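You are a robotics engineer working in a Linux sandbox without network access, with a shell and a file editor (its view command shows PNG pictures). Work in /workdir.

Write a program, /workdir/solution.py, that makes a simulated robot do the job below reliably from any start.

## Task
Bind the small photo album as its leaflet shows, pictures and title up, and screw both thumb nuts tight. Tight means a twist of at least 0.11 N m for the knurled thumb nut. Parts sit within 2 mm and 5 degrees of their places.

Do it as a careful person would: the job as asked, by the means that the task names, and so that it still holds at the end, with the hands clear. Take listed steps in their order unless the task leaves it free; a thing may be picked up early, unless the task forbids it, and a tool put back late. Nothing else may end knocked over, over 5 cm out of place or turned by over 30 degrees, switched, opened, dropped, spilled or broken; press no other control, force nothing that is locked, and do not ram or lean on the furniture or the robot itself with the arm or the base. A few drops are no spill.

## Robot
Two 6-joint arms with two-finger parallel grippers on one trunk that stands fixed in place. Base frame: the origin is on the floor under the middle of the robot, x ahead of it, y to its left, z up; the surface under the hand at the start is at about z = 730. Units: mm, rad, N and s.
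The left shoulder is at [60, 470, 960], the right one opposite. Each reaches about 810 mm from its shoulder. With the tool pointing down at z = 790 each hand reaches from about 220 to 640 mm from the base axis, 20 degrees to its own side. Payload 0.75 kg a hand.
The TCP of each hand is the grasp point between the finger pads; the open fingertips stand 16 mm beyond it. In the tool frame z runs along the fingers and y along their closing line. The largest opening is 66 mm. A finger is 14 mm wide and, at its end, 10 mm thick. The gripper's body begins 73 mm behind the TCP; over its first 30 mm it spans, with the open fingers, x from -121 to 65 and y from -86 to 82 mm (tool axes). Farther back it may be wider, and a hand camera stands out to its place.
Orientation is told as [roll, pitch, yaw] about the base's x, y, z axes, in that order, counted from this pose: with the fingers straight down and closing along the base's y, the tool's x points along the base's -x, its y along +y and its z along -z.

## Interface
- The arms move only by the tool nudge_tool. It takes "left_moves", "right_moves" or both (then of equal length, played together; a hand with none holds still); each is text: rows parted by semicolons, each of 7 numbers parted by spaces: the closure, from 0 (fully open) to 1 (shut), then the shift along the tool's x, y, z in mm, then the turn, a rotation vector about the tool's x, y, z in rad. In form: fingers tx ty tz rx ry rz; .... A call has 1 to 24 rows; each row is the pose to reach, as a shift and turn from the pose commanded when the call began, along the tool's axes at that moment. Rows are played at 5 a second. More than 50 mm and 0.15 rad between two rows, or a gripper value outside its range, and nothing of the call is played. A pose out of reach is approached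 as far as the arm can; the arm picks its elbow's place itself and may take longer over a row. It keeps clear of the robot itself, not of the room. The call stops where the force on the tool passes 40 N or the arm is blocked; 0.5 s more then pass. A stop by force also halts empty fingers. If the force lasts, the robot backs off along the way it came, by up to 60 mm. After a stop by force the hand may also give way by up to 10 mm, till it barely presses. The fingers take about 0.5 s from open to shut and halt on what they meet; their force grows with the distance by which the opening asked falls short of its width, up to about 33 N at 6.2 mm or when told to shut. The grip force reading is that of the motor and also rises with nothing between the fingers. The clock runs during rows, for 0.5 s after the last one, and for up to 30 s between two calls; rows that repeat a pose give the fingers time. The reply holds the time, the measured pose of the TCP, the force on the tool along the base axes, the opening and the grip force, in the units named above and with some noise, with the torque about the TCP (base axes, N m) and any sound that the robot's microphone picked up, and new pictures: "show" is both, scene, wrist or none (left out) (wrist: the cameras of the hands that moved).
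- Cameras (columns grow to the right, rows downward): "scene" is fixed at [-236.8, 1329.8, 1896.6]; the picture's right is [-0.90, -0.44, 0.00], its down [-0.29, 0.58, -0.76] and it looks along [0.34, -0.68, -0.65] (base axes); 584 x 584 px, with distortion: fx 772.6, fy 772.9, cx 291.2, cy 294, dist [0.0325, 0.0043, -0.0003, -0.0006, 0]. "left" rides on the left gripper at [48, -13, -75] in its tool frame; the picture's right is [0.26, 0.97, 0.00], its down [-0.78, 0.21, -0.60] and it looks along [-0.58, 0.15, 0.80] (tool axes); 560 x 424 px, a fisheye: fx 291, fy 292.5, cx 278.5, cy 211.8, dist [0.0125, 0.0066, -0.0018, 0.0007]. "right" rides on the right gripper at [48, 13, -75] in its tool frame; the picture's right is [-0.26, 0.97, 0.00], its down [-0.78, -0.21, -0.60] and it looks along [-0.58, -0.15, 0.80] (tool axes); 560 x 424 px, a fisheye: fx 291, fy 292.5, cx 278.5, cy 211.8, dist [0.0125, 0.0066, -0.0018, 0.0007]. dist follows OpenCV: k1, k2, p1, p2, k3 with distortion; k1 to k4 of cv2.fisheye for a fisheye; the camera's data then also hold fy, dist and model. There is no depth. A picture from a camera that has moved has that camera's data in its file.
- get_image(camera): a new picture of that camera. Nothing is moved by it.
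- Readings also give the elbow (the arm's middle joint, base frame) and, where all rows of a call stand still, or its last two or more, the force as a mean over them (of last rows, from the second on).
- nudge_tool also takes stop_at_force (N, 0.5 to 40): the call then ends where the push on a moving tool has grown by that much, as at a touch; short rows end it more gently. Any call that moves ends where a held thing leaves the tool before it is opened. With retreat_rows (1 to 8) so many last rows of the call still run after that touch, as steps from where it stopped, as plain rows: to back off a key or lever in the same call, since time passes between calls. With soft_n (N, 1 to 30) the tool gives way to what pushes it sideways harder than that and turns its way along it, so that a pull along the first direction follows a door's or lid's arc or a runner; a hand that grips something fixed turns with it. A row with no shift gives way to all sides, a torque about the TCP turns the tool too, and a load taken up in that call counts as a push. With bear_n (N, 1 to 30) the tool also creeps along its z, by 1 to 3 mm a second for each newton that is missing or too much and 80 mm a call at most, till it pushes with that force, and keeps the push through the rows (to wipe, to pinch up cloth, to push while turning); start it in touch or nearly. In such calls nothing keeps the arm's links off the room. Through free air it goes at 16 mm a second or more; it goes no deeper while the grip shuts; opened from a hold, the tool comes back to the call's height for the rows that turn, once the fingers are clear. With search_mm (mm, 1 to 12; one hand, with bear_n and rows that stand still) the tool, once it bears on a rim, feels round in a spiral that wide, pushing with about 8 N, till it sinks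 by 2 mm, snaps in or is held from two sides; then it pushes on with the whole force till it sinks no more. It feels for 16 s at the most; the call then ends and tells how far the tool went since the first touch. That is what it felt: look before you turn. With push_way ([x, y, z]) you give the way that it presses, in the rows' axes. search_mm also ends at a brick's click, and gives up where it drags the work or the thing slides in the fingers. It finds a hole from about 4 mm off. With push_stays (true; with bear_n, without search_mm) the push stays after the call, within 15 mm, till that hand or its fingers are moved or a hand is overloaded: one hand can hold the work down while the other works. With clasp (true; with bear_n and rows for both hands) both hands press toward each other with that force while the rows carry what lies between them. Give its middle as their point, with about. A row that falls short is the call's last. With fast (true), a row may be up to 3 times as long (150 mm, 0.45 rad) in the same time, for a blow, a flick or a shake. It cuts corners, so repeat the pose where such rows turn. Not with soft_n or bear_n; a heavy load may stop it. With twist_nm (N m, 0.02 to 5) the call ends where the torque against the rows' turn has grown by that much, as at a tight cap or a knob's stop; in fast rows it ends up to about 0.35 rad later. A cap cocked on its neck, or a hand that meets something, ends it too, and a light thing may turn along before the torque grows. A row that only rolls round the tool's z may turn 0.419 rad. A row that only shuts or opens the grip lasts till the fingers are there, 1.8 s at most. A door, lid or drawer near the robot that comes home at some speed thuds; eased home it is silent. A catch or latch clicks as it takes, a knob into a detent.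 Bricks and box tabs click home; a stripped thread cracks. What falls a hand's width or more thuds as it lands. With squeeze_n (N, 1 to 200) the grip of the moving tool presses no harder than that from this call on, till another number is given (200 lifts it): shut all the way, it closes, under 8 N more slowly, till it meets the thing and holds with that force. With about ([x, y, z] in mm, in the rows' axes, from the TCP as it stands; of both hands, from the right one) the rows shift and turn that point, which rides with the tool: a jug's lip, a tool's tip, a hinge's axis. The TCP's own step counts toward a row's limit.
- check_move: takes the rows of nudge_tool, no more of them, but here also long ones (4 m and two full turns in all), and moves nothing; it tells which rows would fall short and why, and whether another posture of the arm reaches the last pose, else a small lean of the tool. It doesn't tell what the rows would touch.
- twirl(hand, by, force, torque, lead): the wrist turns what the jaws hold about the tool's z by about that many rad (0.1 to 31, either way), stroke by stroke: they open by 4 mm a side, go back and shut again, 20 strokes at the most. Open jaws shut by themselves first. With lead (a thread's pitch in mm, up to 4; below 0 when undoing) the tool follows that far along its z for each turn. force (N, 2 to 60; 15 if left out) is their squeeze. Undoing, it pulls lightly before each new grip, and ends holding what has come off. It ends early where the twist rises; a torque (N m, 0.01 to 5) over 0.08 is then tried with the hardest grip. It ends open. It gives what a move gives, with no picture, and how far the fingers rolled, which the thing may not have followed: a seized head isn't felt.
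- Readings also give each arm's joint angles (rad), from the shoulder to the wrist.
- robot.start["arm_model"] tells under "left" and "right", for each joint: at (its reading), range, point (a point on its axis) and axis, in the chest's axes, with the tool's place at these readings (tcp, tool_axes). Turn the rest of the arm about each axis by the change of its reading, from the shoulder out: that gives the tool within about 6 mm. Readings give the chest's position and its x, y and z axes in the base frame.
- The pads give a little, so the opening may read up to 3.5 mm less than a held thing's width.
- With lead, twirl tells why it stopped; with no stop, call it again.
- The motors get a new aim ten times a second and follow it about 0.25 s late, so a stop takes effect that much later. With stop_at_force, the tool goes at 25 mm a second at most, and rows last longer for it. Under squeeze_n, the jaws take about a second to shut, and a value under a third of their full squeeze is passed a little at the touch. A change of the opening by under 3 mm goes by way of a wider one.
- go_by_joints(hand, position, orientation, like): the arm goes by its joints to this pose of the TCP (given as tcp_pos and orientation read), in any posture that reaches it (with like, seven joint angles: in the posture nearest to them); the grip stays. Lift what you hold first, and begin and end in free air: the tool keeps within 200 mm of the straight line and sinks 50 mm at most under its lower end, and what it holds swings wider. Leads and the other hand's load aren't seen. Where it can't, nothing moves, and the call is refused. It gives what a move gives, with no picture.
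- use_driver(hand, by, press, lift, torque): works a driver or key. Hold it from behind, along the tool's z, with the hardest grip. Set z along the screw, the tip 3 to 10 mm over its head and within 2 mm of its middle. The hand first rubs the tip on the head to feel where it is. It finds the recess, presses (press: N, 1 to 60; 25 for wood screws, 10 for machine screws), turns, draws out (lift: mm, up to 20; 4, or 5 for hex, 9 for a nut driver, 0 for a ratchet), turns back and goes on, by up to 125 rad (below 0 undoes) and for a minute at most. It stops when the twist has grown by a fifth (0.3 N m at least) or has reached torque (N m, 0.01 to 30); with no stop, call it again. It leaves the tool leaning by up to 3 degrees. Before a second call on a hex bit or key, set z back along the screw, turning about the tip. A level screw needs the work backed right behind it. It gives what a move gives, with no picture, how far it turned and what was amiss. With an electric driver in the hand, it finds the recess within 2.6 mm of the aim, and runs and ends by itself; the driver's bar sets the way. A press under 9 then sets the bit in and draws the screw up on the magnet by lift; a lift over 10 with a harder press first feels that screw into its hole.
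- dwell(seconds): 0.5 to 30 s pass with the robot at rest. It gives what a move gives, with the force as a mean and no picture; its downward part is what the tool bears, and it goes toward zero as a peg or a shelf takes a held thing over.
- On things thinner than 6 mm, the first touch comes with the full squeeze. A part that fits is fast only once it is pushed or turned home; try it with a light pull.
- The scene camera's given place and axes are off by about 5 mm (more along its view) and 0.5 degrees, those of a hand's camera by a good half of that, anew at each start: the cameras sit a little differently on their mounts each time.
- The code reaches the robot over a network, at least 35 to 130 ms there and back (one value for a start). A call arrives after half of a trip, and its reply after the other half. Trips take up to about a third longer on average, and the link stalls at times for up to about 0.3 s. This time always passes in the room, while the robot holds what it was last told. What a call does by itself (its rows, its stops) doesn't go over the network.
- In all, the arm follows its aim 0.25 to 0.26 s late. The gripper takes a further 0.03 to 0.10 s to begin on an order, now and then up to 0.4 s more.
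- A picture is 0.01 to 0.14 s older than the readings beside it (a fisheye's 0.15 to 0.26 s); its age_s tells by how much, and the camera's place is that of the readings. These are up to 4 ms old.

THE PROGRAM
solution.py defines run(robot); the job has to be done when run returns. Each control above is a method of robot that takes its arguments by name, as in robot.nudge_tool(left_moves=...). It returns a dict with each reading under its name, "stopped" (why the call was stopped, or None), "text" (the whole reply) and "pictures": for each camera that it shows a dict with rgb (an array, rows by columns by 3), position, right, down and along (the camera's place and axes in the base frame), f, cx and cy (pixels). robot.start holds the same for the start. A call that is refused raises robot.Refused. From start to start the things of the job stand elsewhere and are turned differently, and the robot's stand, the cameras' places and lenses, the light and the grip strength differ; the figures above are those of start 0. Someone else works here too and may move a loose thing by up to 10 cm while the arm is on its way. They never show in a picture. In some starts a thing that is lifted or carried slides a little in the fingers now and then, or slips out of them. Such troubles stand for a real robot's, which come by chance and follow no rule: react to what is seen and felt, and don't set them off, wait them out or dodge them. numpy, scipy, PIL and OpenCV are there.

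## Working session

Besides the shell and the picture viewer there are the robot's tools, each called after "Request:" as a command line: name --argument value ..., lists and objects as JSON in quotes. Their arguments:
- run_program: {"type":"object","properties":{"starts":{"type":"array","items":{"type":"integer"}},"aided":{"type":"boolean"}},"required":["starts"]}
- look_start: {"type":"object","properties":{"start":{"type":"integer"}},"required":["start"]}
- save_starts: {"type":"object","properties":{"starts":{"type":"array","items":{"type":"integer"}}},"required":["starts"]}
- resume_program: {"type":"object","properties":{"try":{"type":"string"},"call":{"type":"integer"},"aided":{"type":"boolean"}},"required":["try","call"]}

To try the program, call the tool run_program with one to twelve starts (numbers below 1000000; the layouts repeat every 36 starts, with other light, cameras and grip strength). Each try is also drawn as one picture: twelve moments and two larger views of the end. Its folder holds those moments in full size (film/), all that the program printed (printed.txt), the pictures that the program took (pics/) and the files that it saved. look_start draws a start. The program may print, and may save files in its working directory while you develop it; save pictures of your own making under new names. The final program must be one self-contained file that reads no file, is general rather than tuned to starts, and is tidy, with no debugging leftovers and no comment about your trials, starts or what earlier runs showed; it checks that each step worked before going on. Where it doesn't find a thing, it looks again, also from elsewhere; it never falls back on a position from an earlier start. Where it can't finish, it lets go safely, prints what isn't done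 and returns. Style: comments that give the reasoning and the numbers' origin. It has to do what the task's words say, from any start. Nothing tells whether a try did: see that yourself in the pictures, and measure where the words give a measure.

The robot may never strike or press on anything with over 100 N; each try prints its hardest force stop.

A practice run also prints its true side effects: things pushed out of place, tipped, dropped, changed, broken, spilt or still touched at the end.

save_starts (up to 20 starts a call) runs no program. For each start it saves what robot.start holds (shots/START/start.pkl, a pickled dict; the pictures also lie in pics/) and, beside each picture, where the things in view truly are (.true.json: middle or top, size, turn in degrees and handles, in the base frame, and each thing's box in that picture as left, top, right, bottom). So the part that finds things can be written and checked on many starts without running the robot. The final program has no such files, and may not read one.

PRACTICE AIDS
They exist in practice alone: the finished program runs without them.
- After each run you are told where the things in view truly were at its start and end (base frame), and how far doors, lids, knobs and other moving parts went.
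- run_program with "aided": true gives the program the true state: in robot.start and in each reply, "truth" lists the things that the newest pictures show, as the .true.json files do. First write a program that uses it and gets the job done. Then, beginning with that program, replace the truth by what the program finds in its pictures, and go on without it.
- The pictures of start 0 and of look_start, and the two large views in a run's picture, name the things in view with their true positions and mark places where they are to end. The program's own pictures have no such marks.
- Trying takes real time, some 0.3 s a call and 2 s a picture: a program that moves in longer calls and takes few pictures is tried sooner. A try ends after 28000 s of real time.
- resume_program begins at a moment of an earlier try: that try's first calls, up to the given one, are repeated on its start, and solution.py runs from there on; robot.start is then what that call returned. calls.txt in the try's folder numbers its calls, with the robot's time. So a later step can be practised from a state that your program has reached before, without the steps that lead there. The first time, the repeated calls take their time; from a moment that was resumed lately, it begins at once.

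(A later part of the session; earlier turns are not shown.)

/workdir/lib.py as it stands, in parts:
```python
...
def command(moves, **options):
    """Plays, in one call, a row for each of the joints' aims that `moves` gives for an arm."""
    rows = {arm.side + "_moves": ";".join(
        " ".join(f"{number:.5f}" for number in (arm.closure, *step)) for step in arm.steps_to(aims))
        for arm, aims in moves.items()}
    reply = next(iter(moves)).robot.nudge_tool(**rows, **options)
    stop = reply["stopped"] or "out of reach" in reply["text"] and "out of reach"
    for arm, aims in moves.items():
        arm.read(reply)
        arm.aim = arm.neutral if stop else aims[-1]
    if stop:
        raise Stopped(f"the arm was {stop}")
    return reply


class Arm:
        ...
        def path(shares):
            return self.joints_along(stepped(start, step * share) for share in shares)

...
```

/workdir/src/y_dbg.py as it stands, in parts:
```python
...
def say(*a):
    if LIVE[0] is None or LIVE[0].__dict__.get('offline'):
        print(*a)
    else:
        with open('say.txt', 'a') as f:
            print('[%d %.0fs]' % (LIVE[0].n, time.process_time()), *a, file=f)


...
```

```bash
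cd /workdir; cat > exp/v10.py <<'EOF'
import sys,glob,os,cv2,numpy as np,pickle
sys.path.insert(0,'/workdir/exp')
def load(d):
    out=[]
    with open(d+'/calls.pkl','rb') as f:
        while True:
            try: out.append(pickle.load(f))
            except EOFError: break
    return out
out=[]; cols=int(sys.argv[1]); sc=float(sys.argv[2])
for a in sys.argv[3:]:
    r,rg=a.split(':'); lo,hi=(map(int,rg.split('-')) if '-' in rg else (int(rg),)*2); d='/workdir/runs/'+r; C=load(d)
    files=sorted(glob.glob(d+'/pics/*.png'),key=lambda f:int(os.path.basename(f).split('_')[0])); files=[f for f in files if int(os.path.basename(f).split('_')[0])>0]
    it=iter(files)
    for c in C[1:]:
        for k in c[3]['pictures']:
            f=next(it)
            if lo<=c[0]<=hi:
                im=cv2.resize(cv2.imread(f),None,fx=sc,fy=sc,interpolation=cv2.INTER_AREA); cv2.putText(im,'%s:%d %s'%(r[9:],c[0],os.path.basename(f).split('_')[1][0]),(5,16),0,0.5,(0,255,255),2); out.append(im)
while len(out)%cols: out.append(out[0]*0)
cv2.imwrite('/tmp/a.png',np.vstack([np.hstack(out[i:i+cols]) for i in range(0,len(out),cols)])); print(len(out))
EOF
python exp/v10.py 4 0.8 033_start272:89 033_start272:126-130 033_start272:150-156 033_start272:170-176
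```

```text
8
```

View /tmp/a.png

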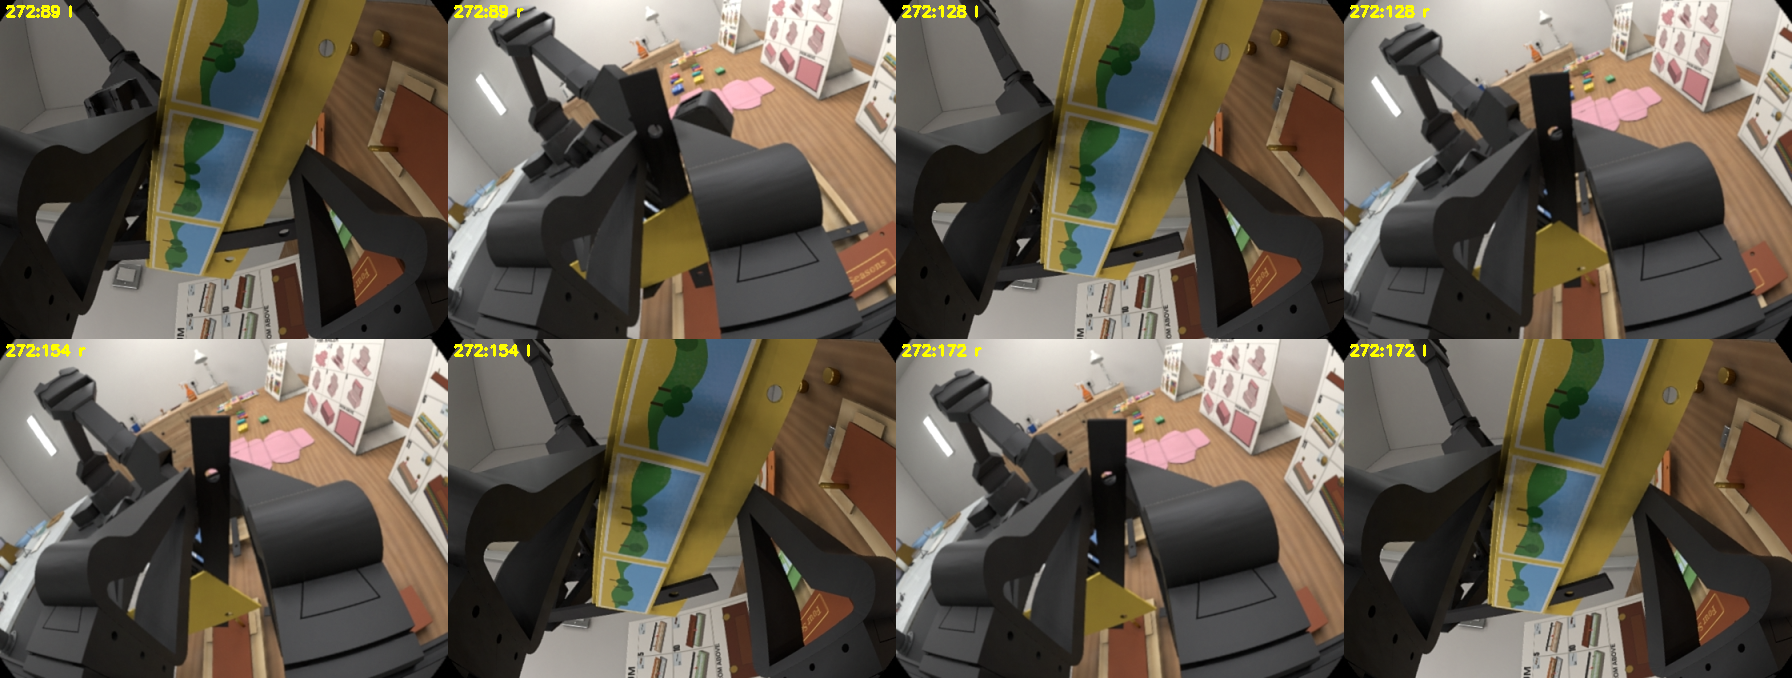

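```bash
cd /workdir; f(){ echo == $1; grep -v 'trim\|scene:\|truth\|hold \[\|anew\|  down \[' runs/033_start$1/say.txt | sed -n "/$2/,\$p" | sed 's/ [0-9]*s\]/]/; s/  */ /g; s/\[ /[/g; s/stopped in //; s/; the commanded.*//; s/the arm was//' | cut -c1-130 | awk -v k=$3 '/ pull /{n++; last=$0; if(n%k!=1) {held=1; next}; held=0; print; next} {if(held) print last; held=0; print}'; }; f 240 PLAN 5; f 235 parting 5; f 271 parting 6;  f 276 PLAN 5
```

```text
== 240
[56] PLAN Grasp blue page left cost 12.2 at [534.6 237. 739.1 -2.9 -3.5 90.3] n358 off 15 tilt 2 ask -3 lift 9.6 
[74] closed 33.9 [1.5 -1.4 -0.1 0.4 -0.2 0.1]
[76] rider? spacer up 41 0.61 down 9 0.14
[77] parting [481.1 -2. 911.3 90. -30. -180. ] [59.6 6.7 0.2 -1. 0.3 69.6] way [0.97 0.26 0. ] 52 H [-12. 0.] B [75.63 49.77]
[89] taken spacer [0.1 0.1 -1. -0.2 -0.3 -0.3] 14.0 25.1
[95] taken blue page [-0.3 1.2 0.9 -0.3 0.1 0.2] 57.1 24.6
[98] pull [63.8 10.1 0.7 70.3] 171 F 7 [6. 2. -1.] 57.1 14.1
[108] pull [70.5 10.8 0.5 70. ] 172 F 7 [7. 2. 0.] 57.1 14.4
[119] pull [76.1 11.8 0.9 69.9] 168 F 7 [7. 1. -1.] 57.1 14.4
[130] pull [81.6 13.5 1.3 69.9] 150 F 7 [7. 1. -0.] 57.1 14.5
[141] pull [87.4 14.4 1.4 70. ] 106 F 7 [6. 2. -0.] 57.1 14.7
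[152] pull [93.5 16.4 1. 70.3] 54 F 6 [7. 2. -0.] 57.1 14.6
[163] pull [100.9 18.4 0.4 70.1] 11 F 6 [6. 2. 0.] 57.1 14.2
[173] pull [111.2 17.6 0.3 69.9] 0 F 5 [3. -0. -2.] 57.1 15.9
[185] pull [137. 18.7 1.6 71.9] 0 F 4 [3. 1. -2.] 56.7 14.3
[199] pull [159.1 11.6 1.5 70.6] 0 F 2 [1. -0. -1.] 56.7 14.3
[212] pull [170.3 5.6 3.1 70.3] 0 F 1 [4. -1. -1.] 56.7 14.2
[225] pull [180. 3. 1.2 70. ] 0 F 1 [0. -0. -1.] 56.7 14.2
[238] pull [183.2 3.7 2.1 69.7] 0 F 1 [3. -0. 1.] 56.7 14.2
[243] pull [184.8 5. 2.4 69.7] 0 F 0 [-1. 1. -1.] 56.7 14.2
[257] lay down [456.5 -28.5 746. 0. -0. 180. ]
[271] lay down [536.5 203.5 749.4 0. -0. 0. ]
== 235
[79] parting [383.4 -2. 927.1 90. 15. 180. ] [-66.3 47. 3.5 -2.2 -1.3 110.1] way [-0.5 0.87 0. ] 52 H [-12. 0.] B [-67.7 50.79]
[91] taken spacer [-0.4 1.7 0.3 -0.1 -0.4 0.2] 13.9 33.0
[97] taken blue page [0.5 0.1 0.1 -0.6 0.3 0.3] 56.9 32.7
[100] pull [-71.6 52.8 -0.1 109. ] 171 F 20 [-11. 16. 1.] 56.7 14.0
[110] pull [-73. 58.2 0.1 109.1] 153 F 20 [-11. 17. 0.] 56.8 14.0
[121] pull [-73.4 63.3 0.2 109.1] 127 F 20 [-10. 16. -2.] 56.9 14.0
[132] pull [-73.4 68.9 0.1 108.8] 102 F 20 [-10. 16. -0.] 57.1 14.0
[143] pull [-73.8 77.6 1.3 108.9] 60 F 20 [-10. 16. -2.] 57.2 14.0
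[154] pull [-77. 95.3 2.3 108. ] 0 F 20 [-9. 16. -2.] 57.1 14.3
[156] pull [-105.8 163.8 6.8 101.7] 0 F 20 [1. 2. -1.] 56.7 2.4
[160] ! nudge_tool None ['heard: thud']
[163] SETBACK the stuck spacer has slipped from the fingers
[165] lay down [414.8 237.4 747.6 0. -0. 102. ]
== 271
[80] parting [383.2 -2. 927.2 90. 15. 180. ] [-66.2 47.1 3.3 -0.3 -0.8 109.8] way [-0.5 0.87 0. ] 52 H [-12. 0.] B [-67.55 50.84]
[92] taken spacer [-1.5 0.3 -1.1 0.1 -0.7 -0. ] 13.9 29.5
[98] taken blue page [0. 0.4 0.3 -0.2 0.2 0.1] 57.0 29.7
[101] pull [-70.1 51.9 1.6 108.9] 171 F 18 [-10. 14. 1.] 57.0 13.9
[114] pull [-71.2 58.4 2. 108.5] 153 F 18 [-9. 15. 0.] 57.0 14.0
[127] pull [-71.8 64.3 1.8 108.2] 124 F 18 [-9. 14. -1.] 57.4 14.0
[140] pull [-71.7 70. 1.7 108.3] 96 F 18 [-10. 16. -1.] 57.4 14.0
[153] pull [-71. 84.6 2.7 107.8] 27 F 18 [-8. 15. -1.] 57.4 13.9
[164] pull [-107.7 171.3 8.1 104.8] 0 F 8 [1. 1. 0.] 57.4 13.9
[179] lay down [558.2 -225.5 746. 0. -0. 18. ]
[194] lay down [402.8 222. 751.3 0. -0. 115.5]
== 276
[56] PLAN Grasp blue page left cost 11.4 at [533.6 237.7 739.9 -3.3 -3.5 90.2] n335 off 15 tilt 2 ask -3 lift 9.1 
[70] closed 33.5 [0. 0.5 -0.7 -0.4 -0.2 0.2]
[72] rider? spacer up 43 0.61 down 8 0.12
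[73] parting [481. -2. 911.2 90. -30. -180. ] [59.6 6.9 1.1 -1.7 -0.2 69.5] way [0.97 0.26 0. ] 52 H [-12. 0.] B [75.75 50. ]
[75] ! nudge_tool row 1 (left hand): the held thing left the tool
[75] SETBACK  row 1 (left hand): the held thing left the tool
[87] PLAN Grasp blue page right cost 4.7 at [437.4 -45.8 745.3 5.1 6.7 173.7] n351 off 15 tilt 2 ask 0 lift 2.0 
[106] closed 56.7 [2.8 0.8 -0.5 -0.4 1.1 0.7]
[108] rider? spacer up 75 0.68 down 28 0.25
[108] rider? orange page up 3 0.04 down 15 0.20
[109] parting [378.9 2. 911.3 90. -30. 0. ] [59.8 7.2 1.2 3.4 0.4 -110.7] way [0.97 0.26 0. ] 48 H [-12. 0.] B [76.12 50.22]
[110] ! nudge_tool row 15 (right hand): the held thing left the tool
[110] SETBACK  row 15 (right hand): the held thing left the tool
[119] PLAN Grasp blue page right cost 0.3 at [346. -38.3 743.9 -6.8 2.1 165.1] n438 off 25 tilt -2 ask 3 lift 1.8 
[132] closed 56.6 [2.1 -0.5 -1.6 -0.4 0.3 -0.4]
[134] rider? spacer up 28 0.41 down 0 0.00
[134] rider? orange page up 1 0.01 down 30 0.31
[135] parting [376.2 2. 925.1 90. -15. 0. ] [59.5 7.5 3.3 -13. 1.7 -110.6] way [0.97 0.26 0. ] 52 H [-12. 0.] B [75.74 50.58]
[138] SETBACK the blue page isn't to be seen in the fingers
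[140] lay down False
[159] PLAN Grasp blue page right cost 0.4 at [345.4 -39.3 744.4 -9.4 2.6 165. ] n468 off 15 tilt 2 ask 3 lift 2.2 
[171] closed 57.0 [-0. -1.9 -0.7 0.3 -0.1 0. ]
[172] ! nudge_tool row 7 (right hand): the held thing left the tool
[172] SETBACK  row 7 (right hand): the held thing left the tool
[183] PLAN Grasp blue page right cost 0.4 at [350.1 -40.9 744.8 -6.2 2. 165.4] n352 off -5 tilt -3 ask 0 lift 0.8 
[196] closed 56.9 [0.9 2. -1. 0. 0.1 -0.2]
[198] rider? spacer up 37 0.62 down 23 0.32
[198] rider? orange page up 3 0.02 down 18 0.10
[199] parting [376.7 2. 939.3 90. -0. 0. ] [59.7 7.3 1.6 -11.9 0.4 -111.1] way [0.97 0.26 0. ] 52 H [-12. 0.] B [76.26 50.26]
[202] SETBACK the blue page isn't to be seen in the fingers
[204] lay down False
[222] PLAN Grasp blue page right cost 0.3 at [349.2 -39.3 745.1 -6.5 2.1 166. ] n447 off -5 tilt -3 ask 0 lift 0.2 
[237] closed 56.8 [0.1 0.5 -1.3 0.7 0.1 -0.3]
[239] rider? spacer up 36 0.59 down 23 0.32
[239] rider? orange page up 3 0.02 down 15 0.08
[240] parting [376.6 2. 939.2 90. -0. 0. ] [59.6 7.1 1.2 -11.2 1.1 -110.9] way [0.97 0.26 0. ] 52 H [-12. 0.] B [76.04 50.02]
[243] SETBACK the blue page isn't to be seen in the fingers
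[245] lay down False
[263] PLAN Grasp blue page right cost 0.4 at [349.2 -40. 744.9 -9.3 3.1 165.7] n461 off 15 tilt -7 ask 0 lift 1.3 
[276] closed 57.0 [-0.3 0. 0.2 -0.1 -0.2 -0.1]
[278] rider? spacer up 75 0.66 down 27 0.24
[278] rider? orange page up 3 0.02 down 7 0.04
[279] parting [376.8 2. 939.3 90. -0. 0. ] [59.5 7. 1.4 -11.7 1.5 -110.9] way [0.97 0.26 0. ] 52 H [-12. 0.] B [75.88 49.98]
[282] SETBACK the blue page isn't to be seen in the fingers
[284] lay down False
[302] PLAN Grasp blue page right cost 0.5 at [347.4 -40.5 745.2 -9.7 2.8 165.9] n418 off 5 tilt -2 ask -3 lift 2.1 
[319] closed 56.8 [0.3 0.4 0.5 0.1 0.9 0.4]
[321] rider? spacer up 62 0.63 down 25 0.22
[321] rider? orange page up 1 0.01 down 7 0.04
[322] parting [376.9 2. 939.3 90. -0. 0. ] [59.5 7.4 1.5 -13. 0.9 -111. ] way [0.97 0.26 0. ] 52 H [-12. 0.] B [76.02 50.37]
[325] SETBACK the blue page isn't to be seen in the fingers
[327] lay down False
[345] PLAN Grasp blue page right cost 0.4 at [345.7 -38.8 745. -9.5 2.9 165.6] n425 off 15 tilt -7 ask 0 lift 1.1 
[361] closed 56.8 [0. -0.3 -0.1 0.5 -0.1 -0.7]
[363] rider? spacer up 76 0.66 down 27 0.24
[363] rider? orange page up 2 0.01 down 3 0.02
[364] parting [376.7 2. 939.2 90. -0. 0. ] [59.6 7.3 1.6 -13. 0.5 -110.9] way [0.97 0.26 0. ] 52 H [-12. 0.] B [76.05 50.28]
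[367] SETBACK the blue page isn't to be seen in the fingers
[369] lay down False
```

```bash
cd /workdir; cat > tools/wl.sh <<'EOF'
#!/bin/bash
# wl.sh RUN from-pattern every
echo == $1; grep -v 'trim\|scene:\|truth\|hold \[\|anew\|  down \[' runs/$1/say.txt | sed -n "/$2/,\$p" | sed 's/ [0-9]*s\]/]/; s/  */ /g; s/\[ /[/g; s/stopped in //; s/; the commanded.*//; s/the arm was//; s/the held thing left the tool/LEFT/; s/ ask.*lift/ lift/' | cut -c1-130 | awk -v k=$3 '/ pull /{n++; last=$0; if(n%k!=1) {held=1; next}; held=0; print; next} {if(held) print last; held=0; print}'
EOF
chmod +x tools/wl.sh; for s in 243 279 249; do tools/wl.sh 033_start$s PLAN 3; done; for s in 244 280; do tools/wl.sh 033_start$s parting 4; done
```

```text
== 033_start243
[56] PLAN Grasp blue page left cost 2.6 at [314.6 203.9 746.8 -0.3 -1.2 15.3] n431 off 15 tilt -11 lift 1.4 direct
[63] PLAN Grasp spacer left cost 0.8 at [260.2 210.6 746.2 -4.1 -1. 52.8] n86 off 25 tilt 39 lift 3.4 
[76] closed 14.2 [0.1 3.7 0.8 -0.1 0.1 0.9]
[78] rider? blue page up 0 0.00 down 0 0.00
[78] lay down [536.5 113.5 746. 0. -0. -165. ]
[89] PLAN Grasp blue page left cost 1.5 at [316.1 202.7 747.4 0.2 -1.6 15.2] n115 off 45 tilt -3 lift 0.0 direct
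[96] unseen
[99] PLAN Grasp spacer left cost 0.8 at [536.5 113.5 746. 0. -0. -165. ] n77 off 45 tilt 15 lift 2.5 
[114] closed 14.1 [-0.2 -0.2 -0.6 0.5 0.3 -0.7]
[116] rider? blue page up 35 0.68 down 2 0.03
[122] SETBACK the blue page comes up with the spacer
[132] PLAN Grasp blue page left cost 1.2 at [497.4 156.9 744.4 -1.7 -0.4 154.4] n398 off 25 tilt -10 lift 3.1 direct
[144] closed 57.3 [-0.4 1.7 0.4 0. 0.1 -0.3]
[146] rider? spacer up 16 0.19 down 50 0.53
[146] rider? spacer up 34 0.53 down 1 0.01
[146] rider? yellow page up 3 0.03 down 73 0.65
[152] SETBACK the spacer comes up with the blue page
[162] PLAN Grasp blue page left cost 4.2 at [498. 159.9 744.6 -2.2 -0.7 153.7] n358 off 45 tilt -1 lift 0.0 
[174] closed 57.1 [1.2 -0.8 0.1 0.2 0.5 -0.2]
[176] rider? spacer up 27 0.23 down 84 0.74
[176] rider? spacer up 42 0.58 down 0 0.00
[176] rider? yellow page up 2 0.03 down 64 0.59
[177] parting [479.6 -2. 982.4 -90. -45. -0. ] [-50.8 21.7 2.2 -1.7 -1.2 37.4] way [-1. 0. 0.] 24 H [18. 0.] B [-109.6 -23.2]
[189] taken spacer [1.1 -0.2 0.9 0.2 0.3 -0.1] 14.1 23.1
[195] taken blue page [-1.6 -1.7 -0.1 0.1 -0.4 0.2] 57.2 23.8
[198] pull [-54.5 20.5 0.1 37.2] 62 F 13 [-12. -1. -0.] 57.2 14.2
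[204] pull [-63.1 20.7 -0.2 36.8] 24 F 13 [-12. 0. 1.] 57.2 14.2
[211] pull [-73.3 20.6 -1.4 36.8] 2 F 12 [-10. 0. 2.] 57.2 14.2
[212] ! nudge_tool row 8 (right hand): LEFT
[218] SETBACK  row 8 (right hand): LEFT
[220] lay down [318.2 227.5 747.1 0. -0. -96. ]
== 033_start279
[56] PLAN Grasp blue page left cost 2.5 at [314.5 203.9 746.5 -0.2 -1. 15.3] n448 off 15 tilt -11 lift 0.0 direct
[63] PLAN Grasp spacer left cost 0.8 at [260.2 210.8 746.5 -5. -1.2 52.8] n82 off 25 tilt 39 lift 3.0 
[76] closed 13.4 [0.8 0.8 0.3 -0.1 -0. 0.4]
[78] rider? blue page up 8 0.15 down 0 0.00
[78] lay down [536.5 129.5 746. 0. -0. -150. ]
[89] PLAN Grasp blue page left cost 1.6 at [316.1 202.4 747.2 -0.3 -1.4 15.3] n321 off 45 tilt -4 lift 0.0 direct
[96] unseen
[99] search for blue page
[142] PLAN Grasp blue page left cost 0.8 at [484. 158.1 746.6 -5.5 -1.7 174.1] n382 off 15 tilt -12 lift 0.0 direct
[148] PLAN Grasp spacer left cost 0.8 at [533. 132.5 745.5 6.1 -0. 31.3] n120 off 25 tilt 20 lift 3.5 
[163] closed 13.5 [0.9 -1. -1. 0.1 -0.1 0.5]
[165] rider? blue page up 32 0.61 down 1 0.02
[171] SETBACK the blue page comes up with the spacer
[182] PLAN Grasp blue page left cost 0.7 at [481.2 161.9 746.5 -5.4 -1.9 173.2] n386 off 15 tilt -12 lift 0.0 direct
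[198] closed 56.9 [-1.5 -0.8 0.8 0.7 -0.2 0. ]
[200] rider? spacer up 40 0.59 down 0 0.00
[200] rider? spacer up 6 0.10 down 31 0.45
[200] rider? yellow page up 4 0.06 down 38 0.45
[206] SETBACK the spacer comes up with the blue page
[216] PLAN Grasp blue page left cost 4.0 at [482.7 159.4 746.3 -4.1 -1.7 173. ] n404 off 15 tilt -2 lift 0.0 
[228] closed 56.9 [0.2 -0.4 0.4 -0.3 0.2 -0. ]
[230] rider? spacer up 40 0.54 down 0 0.00
[230] rider? spacer up 7 0.13 down 31 0.49
[230] rider? yellow page up 2 0.03 down 44 0.46
[231] parting [491.4 -2. 967.4 -90. -30. -0. ] [-50.6 21.1 2.9 3.1 1.5 -142.9] way [-1. 0. 0.] 28 H [18. 0.] B [-109.56 -23.54]
[243] taken spacer [0.8 -0.6 2.3 0.6 0.2 0.5] 13.6 32.7
[249] taken blue page [0. -2.2 -0.5 0.4 -0.1 0.2] 57.1 32.9
[252] pull [-57.2 21. -1.2 -142.2] 48 F 19 [-18. -1. 0.] 57.1 14.3
[258] pull [-71.2 21.8 -2.8 -142.5] 4 F 18 [-17. -1. 2.] 56.9 14.4
[260] pull [-136.6 16.5 7.1 -140.3] 0 F 17 [-2. 1. -0.] 56.8 0.0
[261] ! nudge_tool row 1 (right hand): LEFT
[266] ! nudge_tool None ['heard: thud']
[267] SETBACK  row 1 (right hand): LEFT
[269] lay down [317.5 227.3 746.8 0. -0. -96. ]
== 033_start249
[56] PLAN Grasp yellow page left cost 1.2 at [386.9 235.4 748.5 0.1 -1.4 34.1] n375 off 15 tilt -6 lift 0.0 direct
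[63] PLAN Grasp spacer left cost 0.1 at [353.5 300. 754.5 -1.4 -4.6 88.4] n148 off 15 tilt 20 lift 0.0 
[78] closed 13.9 [0.1 1.4 0.9 -0.5 0.3 -0.1]
[80] rider? yellow page up 56 0.75 down 8 0.11
[86] SETBACK the yellow page comes up with the spacer
[97] PLAN Grasp yellow page left cost 1.1 at [386.2 235.1 748.8 -1.7 -1.3 34.3] n190 off 15 tilt 4 lift 0.0 direct
[110] closed 56.6 [-1.2 -0.4 0.2 0.1 0.1 0.1]
[112] rider? spacer up 22 0.50 down 0 0.00
[112] rider? spacer up 4 0.06 down 12 0.18
[118] SETBACK the spacer comes up with the yellow page
[128] PLAN Grasp yellow page left cost 4.7 at [384.4 235.9 748.7 -1.5 -1.3 34.5] n324 off 15 tilt 9 lift 0.0 
[142] closed 57.0 [0.8 -0.5 0.3 0.4 0.7 1.1]
[144] rider? spacer up 4 0.06 down 11 0.18
[144] rider? spacer up 16 0.36 down 0 0.00
[145] parting [393.2 -2. 934.1 90. -15. -180. ] [7.7 74.2 7. -1.5 -4.4 55.6] way [0.71 0.71 0. ] 16 H [-54. 0.] B [9.95 77.45]
[157] taken spacer [-0.9 -1.2 -0.1 0.4 -0.3 0.2] 13.9 28.4
[166] taken blue page [-1.3 0.9 -0.5 -0.4 -0. -0.4] 57.6 27.8
[169] pull [26.8 94.1 2.3 53.7] 0 F 17 [6. 5. 0.] 57.7 14.5
[178] pull [37. 112.8 2. 54.8] 0 F 5 [7. 2. -2.] 57.5 13.9
[185] pull [29.9 114.5 -1.1 55.6] 0 F 5 [3. 3. -0.] 57.8 14.0
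[192] parting [421.5 -2. 943. 71.6 -90. -161.6] [29.9 114.5 -0.3 0.4 -0.5 54.8] way [-0.71 -0.71 0. ] 4 H [36. 0.] B [7.38 82.59]
[204] taken spacer [2.7 -2.5 0.1 0.6 0.6 0.3] 14.0 28.3
[210] taken blue page [-1.3 2.9 1.5 -0.6 -0.5 0. ] 57.0 27.6
[219] pull [15.3 99.8 3.2 54.1] 0 F 9 [-5. -7. -3.] 57.7 13.7
[222] pull [4.9 89.6 3.5 54.9] 0 F 8 [-3. -4. -1.] 57.3 13.8
[225] ! dwell None ['heard: thud']
[225] pull [-5.5 73.5 1.3 55.6] 33 F 6 [-1. -1. 0.] 57.5 0.0
[226] ! nudge_tool row 1 (right hand): LEFT
[232] SETBACK  row 1 (right hand): LEFT
[234] lay down [551.5 187.5 749.1 0. -0. 180. ]
== 033_start244
[204] parting [428.7 -2. 996. 90. -75. -180. ] [-12.1 -57.1 2.3 1.1 -0.9 -37.6] way [0.5 -0.87 0. ] 32 H [12. 0.] B [7.67 -72.32]
[216] taken spacer [-0.5 1.3 2. -0.2 -0.1 -0. ] 14.0 27.9
[222] taken blue page [-1.4 -0. -1.3 -0.1 -0.5 -0.1] 56.6 27.9
[225] pull [-12.5 -57.1 1.4 -37.2] 158 F 9 [5. -8. -0.] 56.6 14.1
[233] pull [-12.2 -59.5 1.3 -37. ] 138 F 9 [4. -8. 0.] 56.6 14.1
[242] pull [-10.3 -61.9 1.6 -36.1] 118 F 9 [4. -6. -1.] 56.9 14.0
[251] pull [-8. -71.5 -5.1 -37.3] 57 F 8 [4. -7. 5.] 57.4 14.0
[259] pull [-7.5 -77.4 -1.9 -37.4] 19 F 8 [3. -6. 3.] 57.1 14.0
[268] pull [3.7 -88.6 -1.2 -37.3] 0 F 8 [2. -6. 3.] 57.3 13.9
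[273] pull [4.4 -93.8 2.8 -38. ] 0 F 7 [4. -5. -2.] 57.4 14.0
[276] ! dwell None ['heard: thud']
[276] pull [16.3 -112.5 3.1 -36. ] 0 F 7 [0. -0. -1.] 56.9 0.1
[277] ! nudge_tool row 1 (right hand): LEFT
[283] SETBACK  row 1 (right hand): LEFT
[285] lay down [499.5 138.1 746. 0. -0. 162. ]
== 033_start280
[212] parting [411.7 -2. 991.8 90. -60. -180. ] [-11.7 -56. 1.6 3.2 0.2 -37.9] way [0.87 -0.5 0. ] 60 H [-78. 0.] B [2.55 -67.03]
[224] taken spacer [-1.5 1.1 1. -0.1 -0.3 0.6] 13.7 32.8
[230] taken blue page [-1.1 -0.6 0.1 -0.5 -0.5 0.2] 57.0 32.9
[233] pull [-11.3 -54.8 -0.3 -38. ] 183 F 20 [17. -11. -0.] 57.0 13.6
[241] pull [-9.9 -56.1 -0.9 -37.7] 173 F 20 [17. -10. 0.] 57.0 13.7
[250] pull [-7.1 -60.5 -0.9 -36.8] 136 F 20 [17. -10. 1.] 57.0 13.8
[259] pull [-8.4 -69.7 -0.6 -39.3] 85 F 20 [17. -10. 1.] 57.0 13.6
[267] pull [-5.6 -70.6 -0.4 -38.9] 76 F 20 [17. -11. 0.] 57.1 13.6
[276] pull [51.5 -123.4 7.1 -40.5] 0 F 20 [3. -0. -0.] 0.1 13.6
[277] ! nudge_tool row 1 (left hand): LEFT
[289] SETBACK  row 1 (left hand): LEFT
[291] lay down [364. -4. 735.6 0. -0. -90. ]
```

```bash
cd /workdir; grep -n 'pull\|truth' runs/033_start244/say.txt | tail -22 | sed 's/ [0-9]*s\]/]/; s/  */ /g' | cut -c1-150 | grep -v truth | tail -12; python exp/v10.py 4 0.8 033_start244:250-276 033_start243:209-211 033_start279:259-261
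```

```text
75:[251] pull [ -8. -71.5 -5.1 -37.3] 57 F 8 [ 4. -7. 5.] 57.4 14.0
76:[253] pull [ -7.8 -71.7 -4.9 -37.2] 55 F 8 [ 5. -8. 4.] 57.4 14.0
77:[255] pull [ -7.5 -72.5 -4. -37.2] 48 F 8 [ 5. -7. 3.] 57.1 14.0
78:[257] pull [ -8.2 -76.1 -2.6 -37.5] 27 F 8 [ 5. -6. 4.] 57.1 13.9
79:[259] pull [ -7.5 -77.4 -1.9 -37.4] 19 F 8 [ 3. -6. 3.] 57.1 14.0
80:[261] pull [ -7.3 -78.9 -1.7 -37.5] 14 F 8 [ 4. -6. 3.] 57.1 14.0
82:[264] pull [ -6.4 -80.7 -0.6 -37.5] 8 F 8 [ 4. -6. 2.] 57.1 14.0
83:[266] pull [ -5.3 -82.2 0.3 -37.6] 4 F 8 [ 4. -6. 0.] 57.2 14.0
84:[268] pull [ 3.7 -88.6 -1.2 -37.3] 0 F 8 [ 2. -6. 3.] 57.3 13.9
86:[271] pull [ 3. -89.4 -0.9 -37.7] 0 F 7 [ 5. -7. -1.] 57.3 13.9
87:[273] pull [ 4.4 -93.8 2.8 -38. ] 0 F 7 [ 4. -5. -2.] 57.4 14.0
90:[276] pull [ 16.3 -112.5 3.1 -36. ] 0 F 7 [ 0. -0. -1.] 56.9 0.1
12
```

View /tmp/a.png

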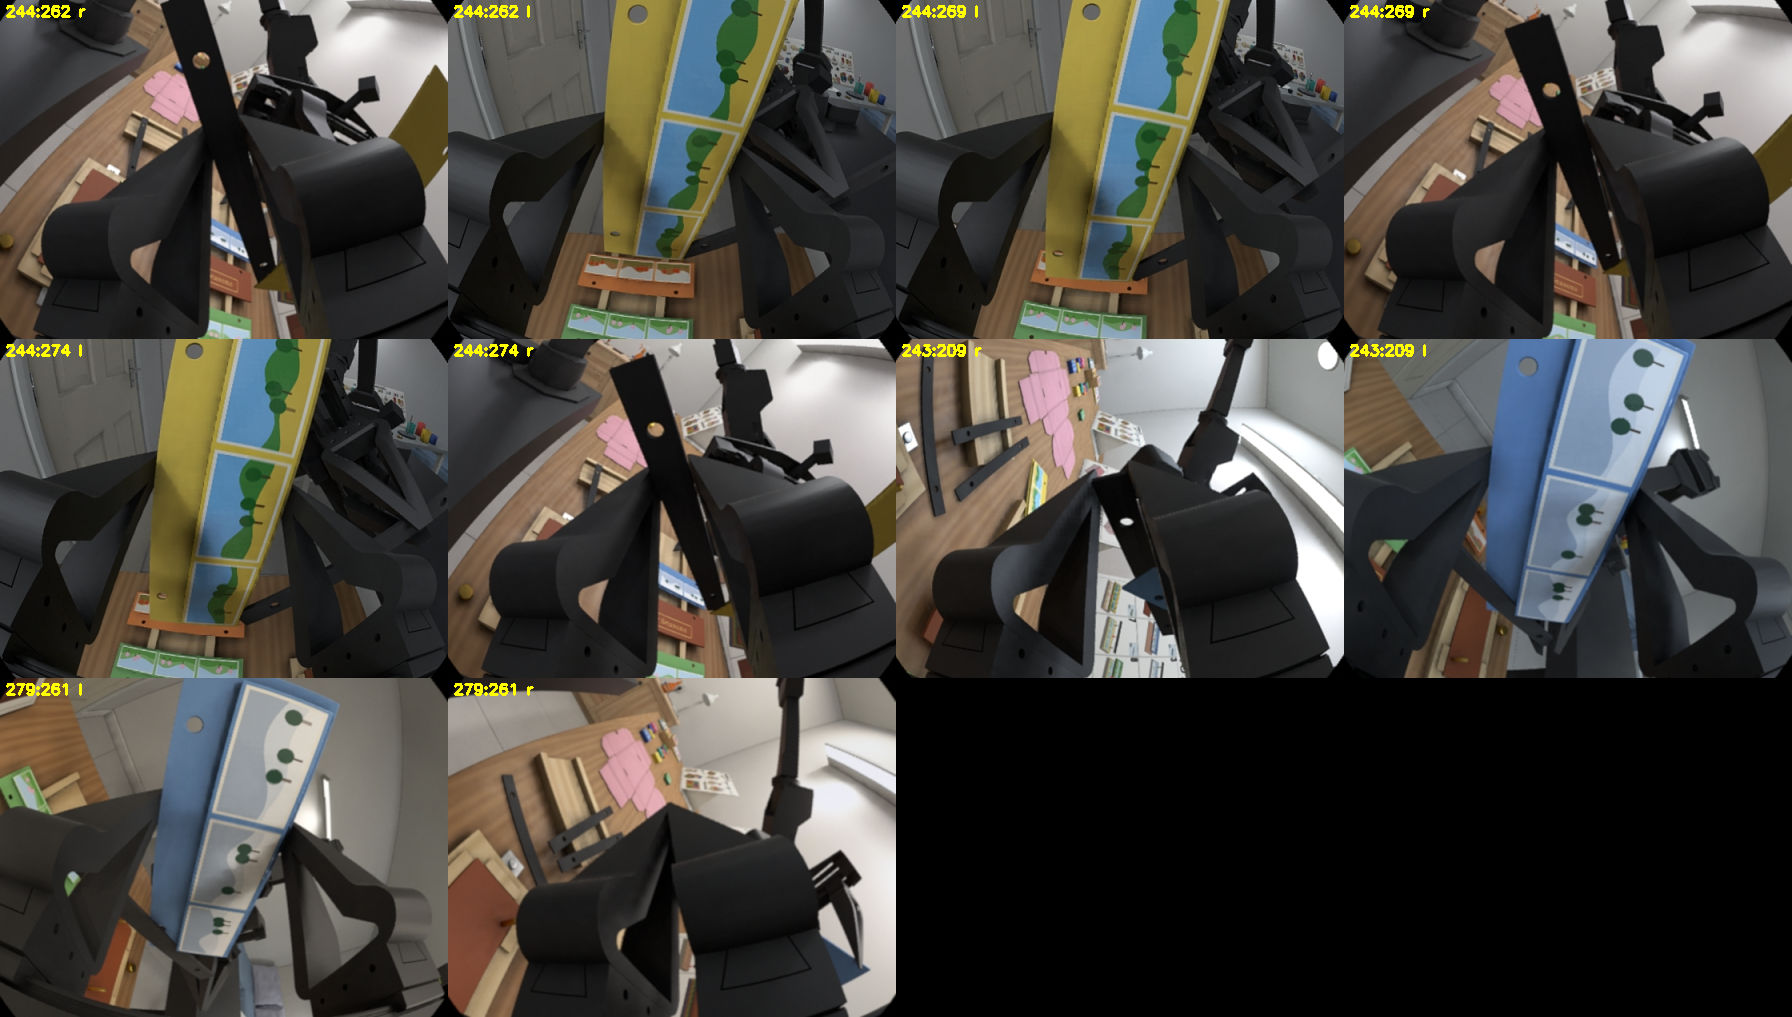

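```bash
cd /workdir; tail -5 runs/033_start244/say.txt | cut -c1-200; python - <<'EOF'
import pickle
C=[]
with open('runs/033_start244/calls.pkl','rb') as f:
    while True:
        try: C.append(pickle.load(f))
        except EOFError: break
for n,name,a,r in C[277:]:
    print(n,name,[k for k in a if 'moves' in k or k=='hand'],r['left_tcp_pos'],r['left_orientation'],r['left_gripper_width'],'|',r['right_tcp_pos'],r['right_gripper_width'],str(r['stopped'])[:40])
EOF
tail -3 runs/033_start244/calls.txt | cut -c1-200; tools/wl.sh 033_start248 parting 4
```

```text
[277 64s]    ! nudge_tool stopped in row 1 (right hand): the held thing left the tool; the commanded pose is now the measured one []
[283 64s] SETBACK the arm was stopped in row 1 (right hand): the held thing left the tool; the commanded pose is now the measured one
[285 64s]   lay down [499.5 138.1 746.    0.   -0.  162. ]
[289 64s]   hold [ 3.7  0.  -0.2  0.5  8.9  0.2] n39 0.25 57.2
[289 64s]   hold [ 8.  -0.7  5.1 -3.4 20.1  2.7] n104 0.74 57.2
277 nudge_tool ['left_moves', 'right_moves'] [421.4, 6.5, 1000.7] [-1.468, 1.32, 0.082] 56.9 | [304.1, 3.5, 995.7] 0.1 stopped in row 1 (right hand): the held 
278 go_by_joints ['hand'] [421.0, 6.5, 1000.3] [-1.461, 1.318, 0.087] 56.9 | [304.1, 3.4, 995.7] 0.1 None
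279 go_by_joints ['hand'] [421.0, 6.4, 1000.3] [-1.461, 1.318, 0.089] 56.9 | [304.0, 3.5, 995.7] 0.1 None
280 nudge_tool ['right_moves'] [421.1, 6.4, 1000.5] [-1.461, 1.316, 0.089] 56.9 | [304.1, 3.5, 996.2] 38.1 None
281 nudge_tool ['right_moves'] [421.2, 6.4, 1000.6] [-1.461, 1.316, 0.089] 56.9 | [305.1, -67.7, 997.4] 38.1 None
282 nudge_tool ['right_moves'] [421.3, 6.4, 1001.0] [-1.461, 1.314, 0.089] 57.2 | [328.8, -477.5, 974.7] 38.1 None
283 nudge_tool ['right_moves'] [421.4, 6.4, 1001.1] [-1.461, 1.314, 0.089] 57.2 | [326.1, -498.3, 981.0] 38.1 None
284 go_by_joints ['hand'] [421.4, 6.4, 1001.2] [-1.461, 1.314, 0.089] 57.2 | [326.2, -498.4, 981.3] 38.1 None
285 nudge_tool ['left_moves'] [421.4, 6.4, 1001.2] [-1.461, 1.314, 0.089] 57.2 | [326.3, -498.5, 981.9] 38.1 None
286 nudge_tool ['left_moves'] [462.1, 129.2, 867.1] [-0.082, 0.073, -0.232] 57.2 | [327.0, -499.0, 983.1] 38.1 None
287 nudge_tool ['left_moves'] [484.9, 145.5, 871.2] [0.047, 0.007, -0.281] 57.2 | [327.1, -499.0, 983.4] 38.1 None
288 nudge_tool ['left_moves'] [485.8, 145.0, 793.9] [0.049, 0.002, -0.285] 57.2 | [327.1, -499.1, 983.6] 38.1 None
289 nudge_tool ['left_moves'] [485.7, 145.0, 793.4] [0.049, 0.002, -0.285] 57.2 | [327.1, -499.1, 983.8] 38.1 None
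290 nudge_tool ['left_moves'] [485.6, 145.3, 871.6] [0.054, 0.007, -0.285] 57.2 | [327.2, -499.2, 984.0] 38.1 None
291 nudge_tool ['left_moves'] [326.1, 502.4, 980.2] [0.033, 0.028, 0.029] 57.2 | [327.2, -500.1, 984.5] 38.1 None
289 1243.9 s nudge_tool
290 1245.6 s nudge_tool
291 1250.3 s nudge_tool
== 033_start248
[174] parting [463.4 -2. 970. 90. 45. 180. ] [3.4 39.9 3.1 16.6 0.4 -42. ] way [-0.71 0.71 0. ] 44 H [54. 0.] B [-25.6 66.01]
[186] taken spacer [-1.8 0.4 -1.1 0. -0.4 0.3] 13.8 29.3
[192] taken blue page [0.7 1.3 -1.5 0.1 0.5 -0.4] 57.2 28.9
[195] pull [-1.5 43.3 1.1 -42.7] 160 F 17 [-12. 12. -1.] 57.2 13.8
[203] pull [-5.3 46.2 1.7 -42.6] 135 F 17 [-12. 12. 0.] 57.2 13.8
[212] pull [-8.4 49.4 2.4 -42.4] 117 F 17 [-11. 12. -1.] 57.1 13.8
[221] pull [-13.7 54.1 1.8 -42.3] 81 F 17 [-12. 11. -2.] 57.1 13.8
[229] pull [-19.9 63.6 2.8 -42.9] 26 F 17 [-12. 12. -1.] 57.1 13.8
[237] pull [-83.2 136. 10.4 -47. ] 0 F 14 [-1. 3. 0.] 57.2 13.8
[252] lay down [304. -76. 741.5 0. -0. -90. ]
[266] lay down [548.9 207.7 754. 0. -0. -162. ]
```

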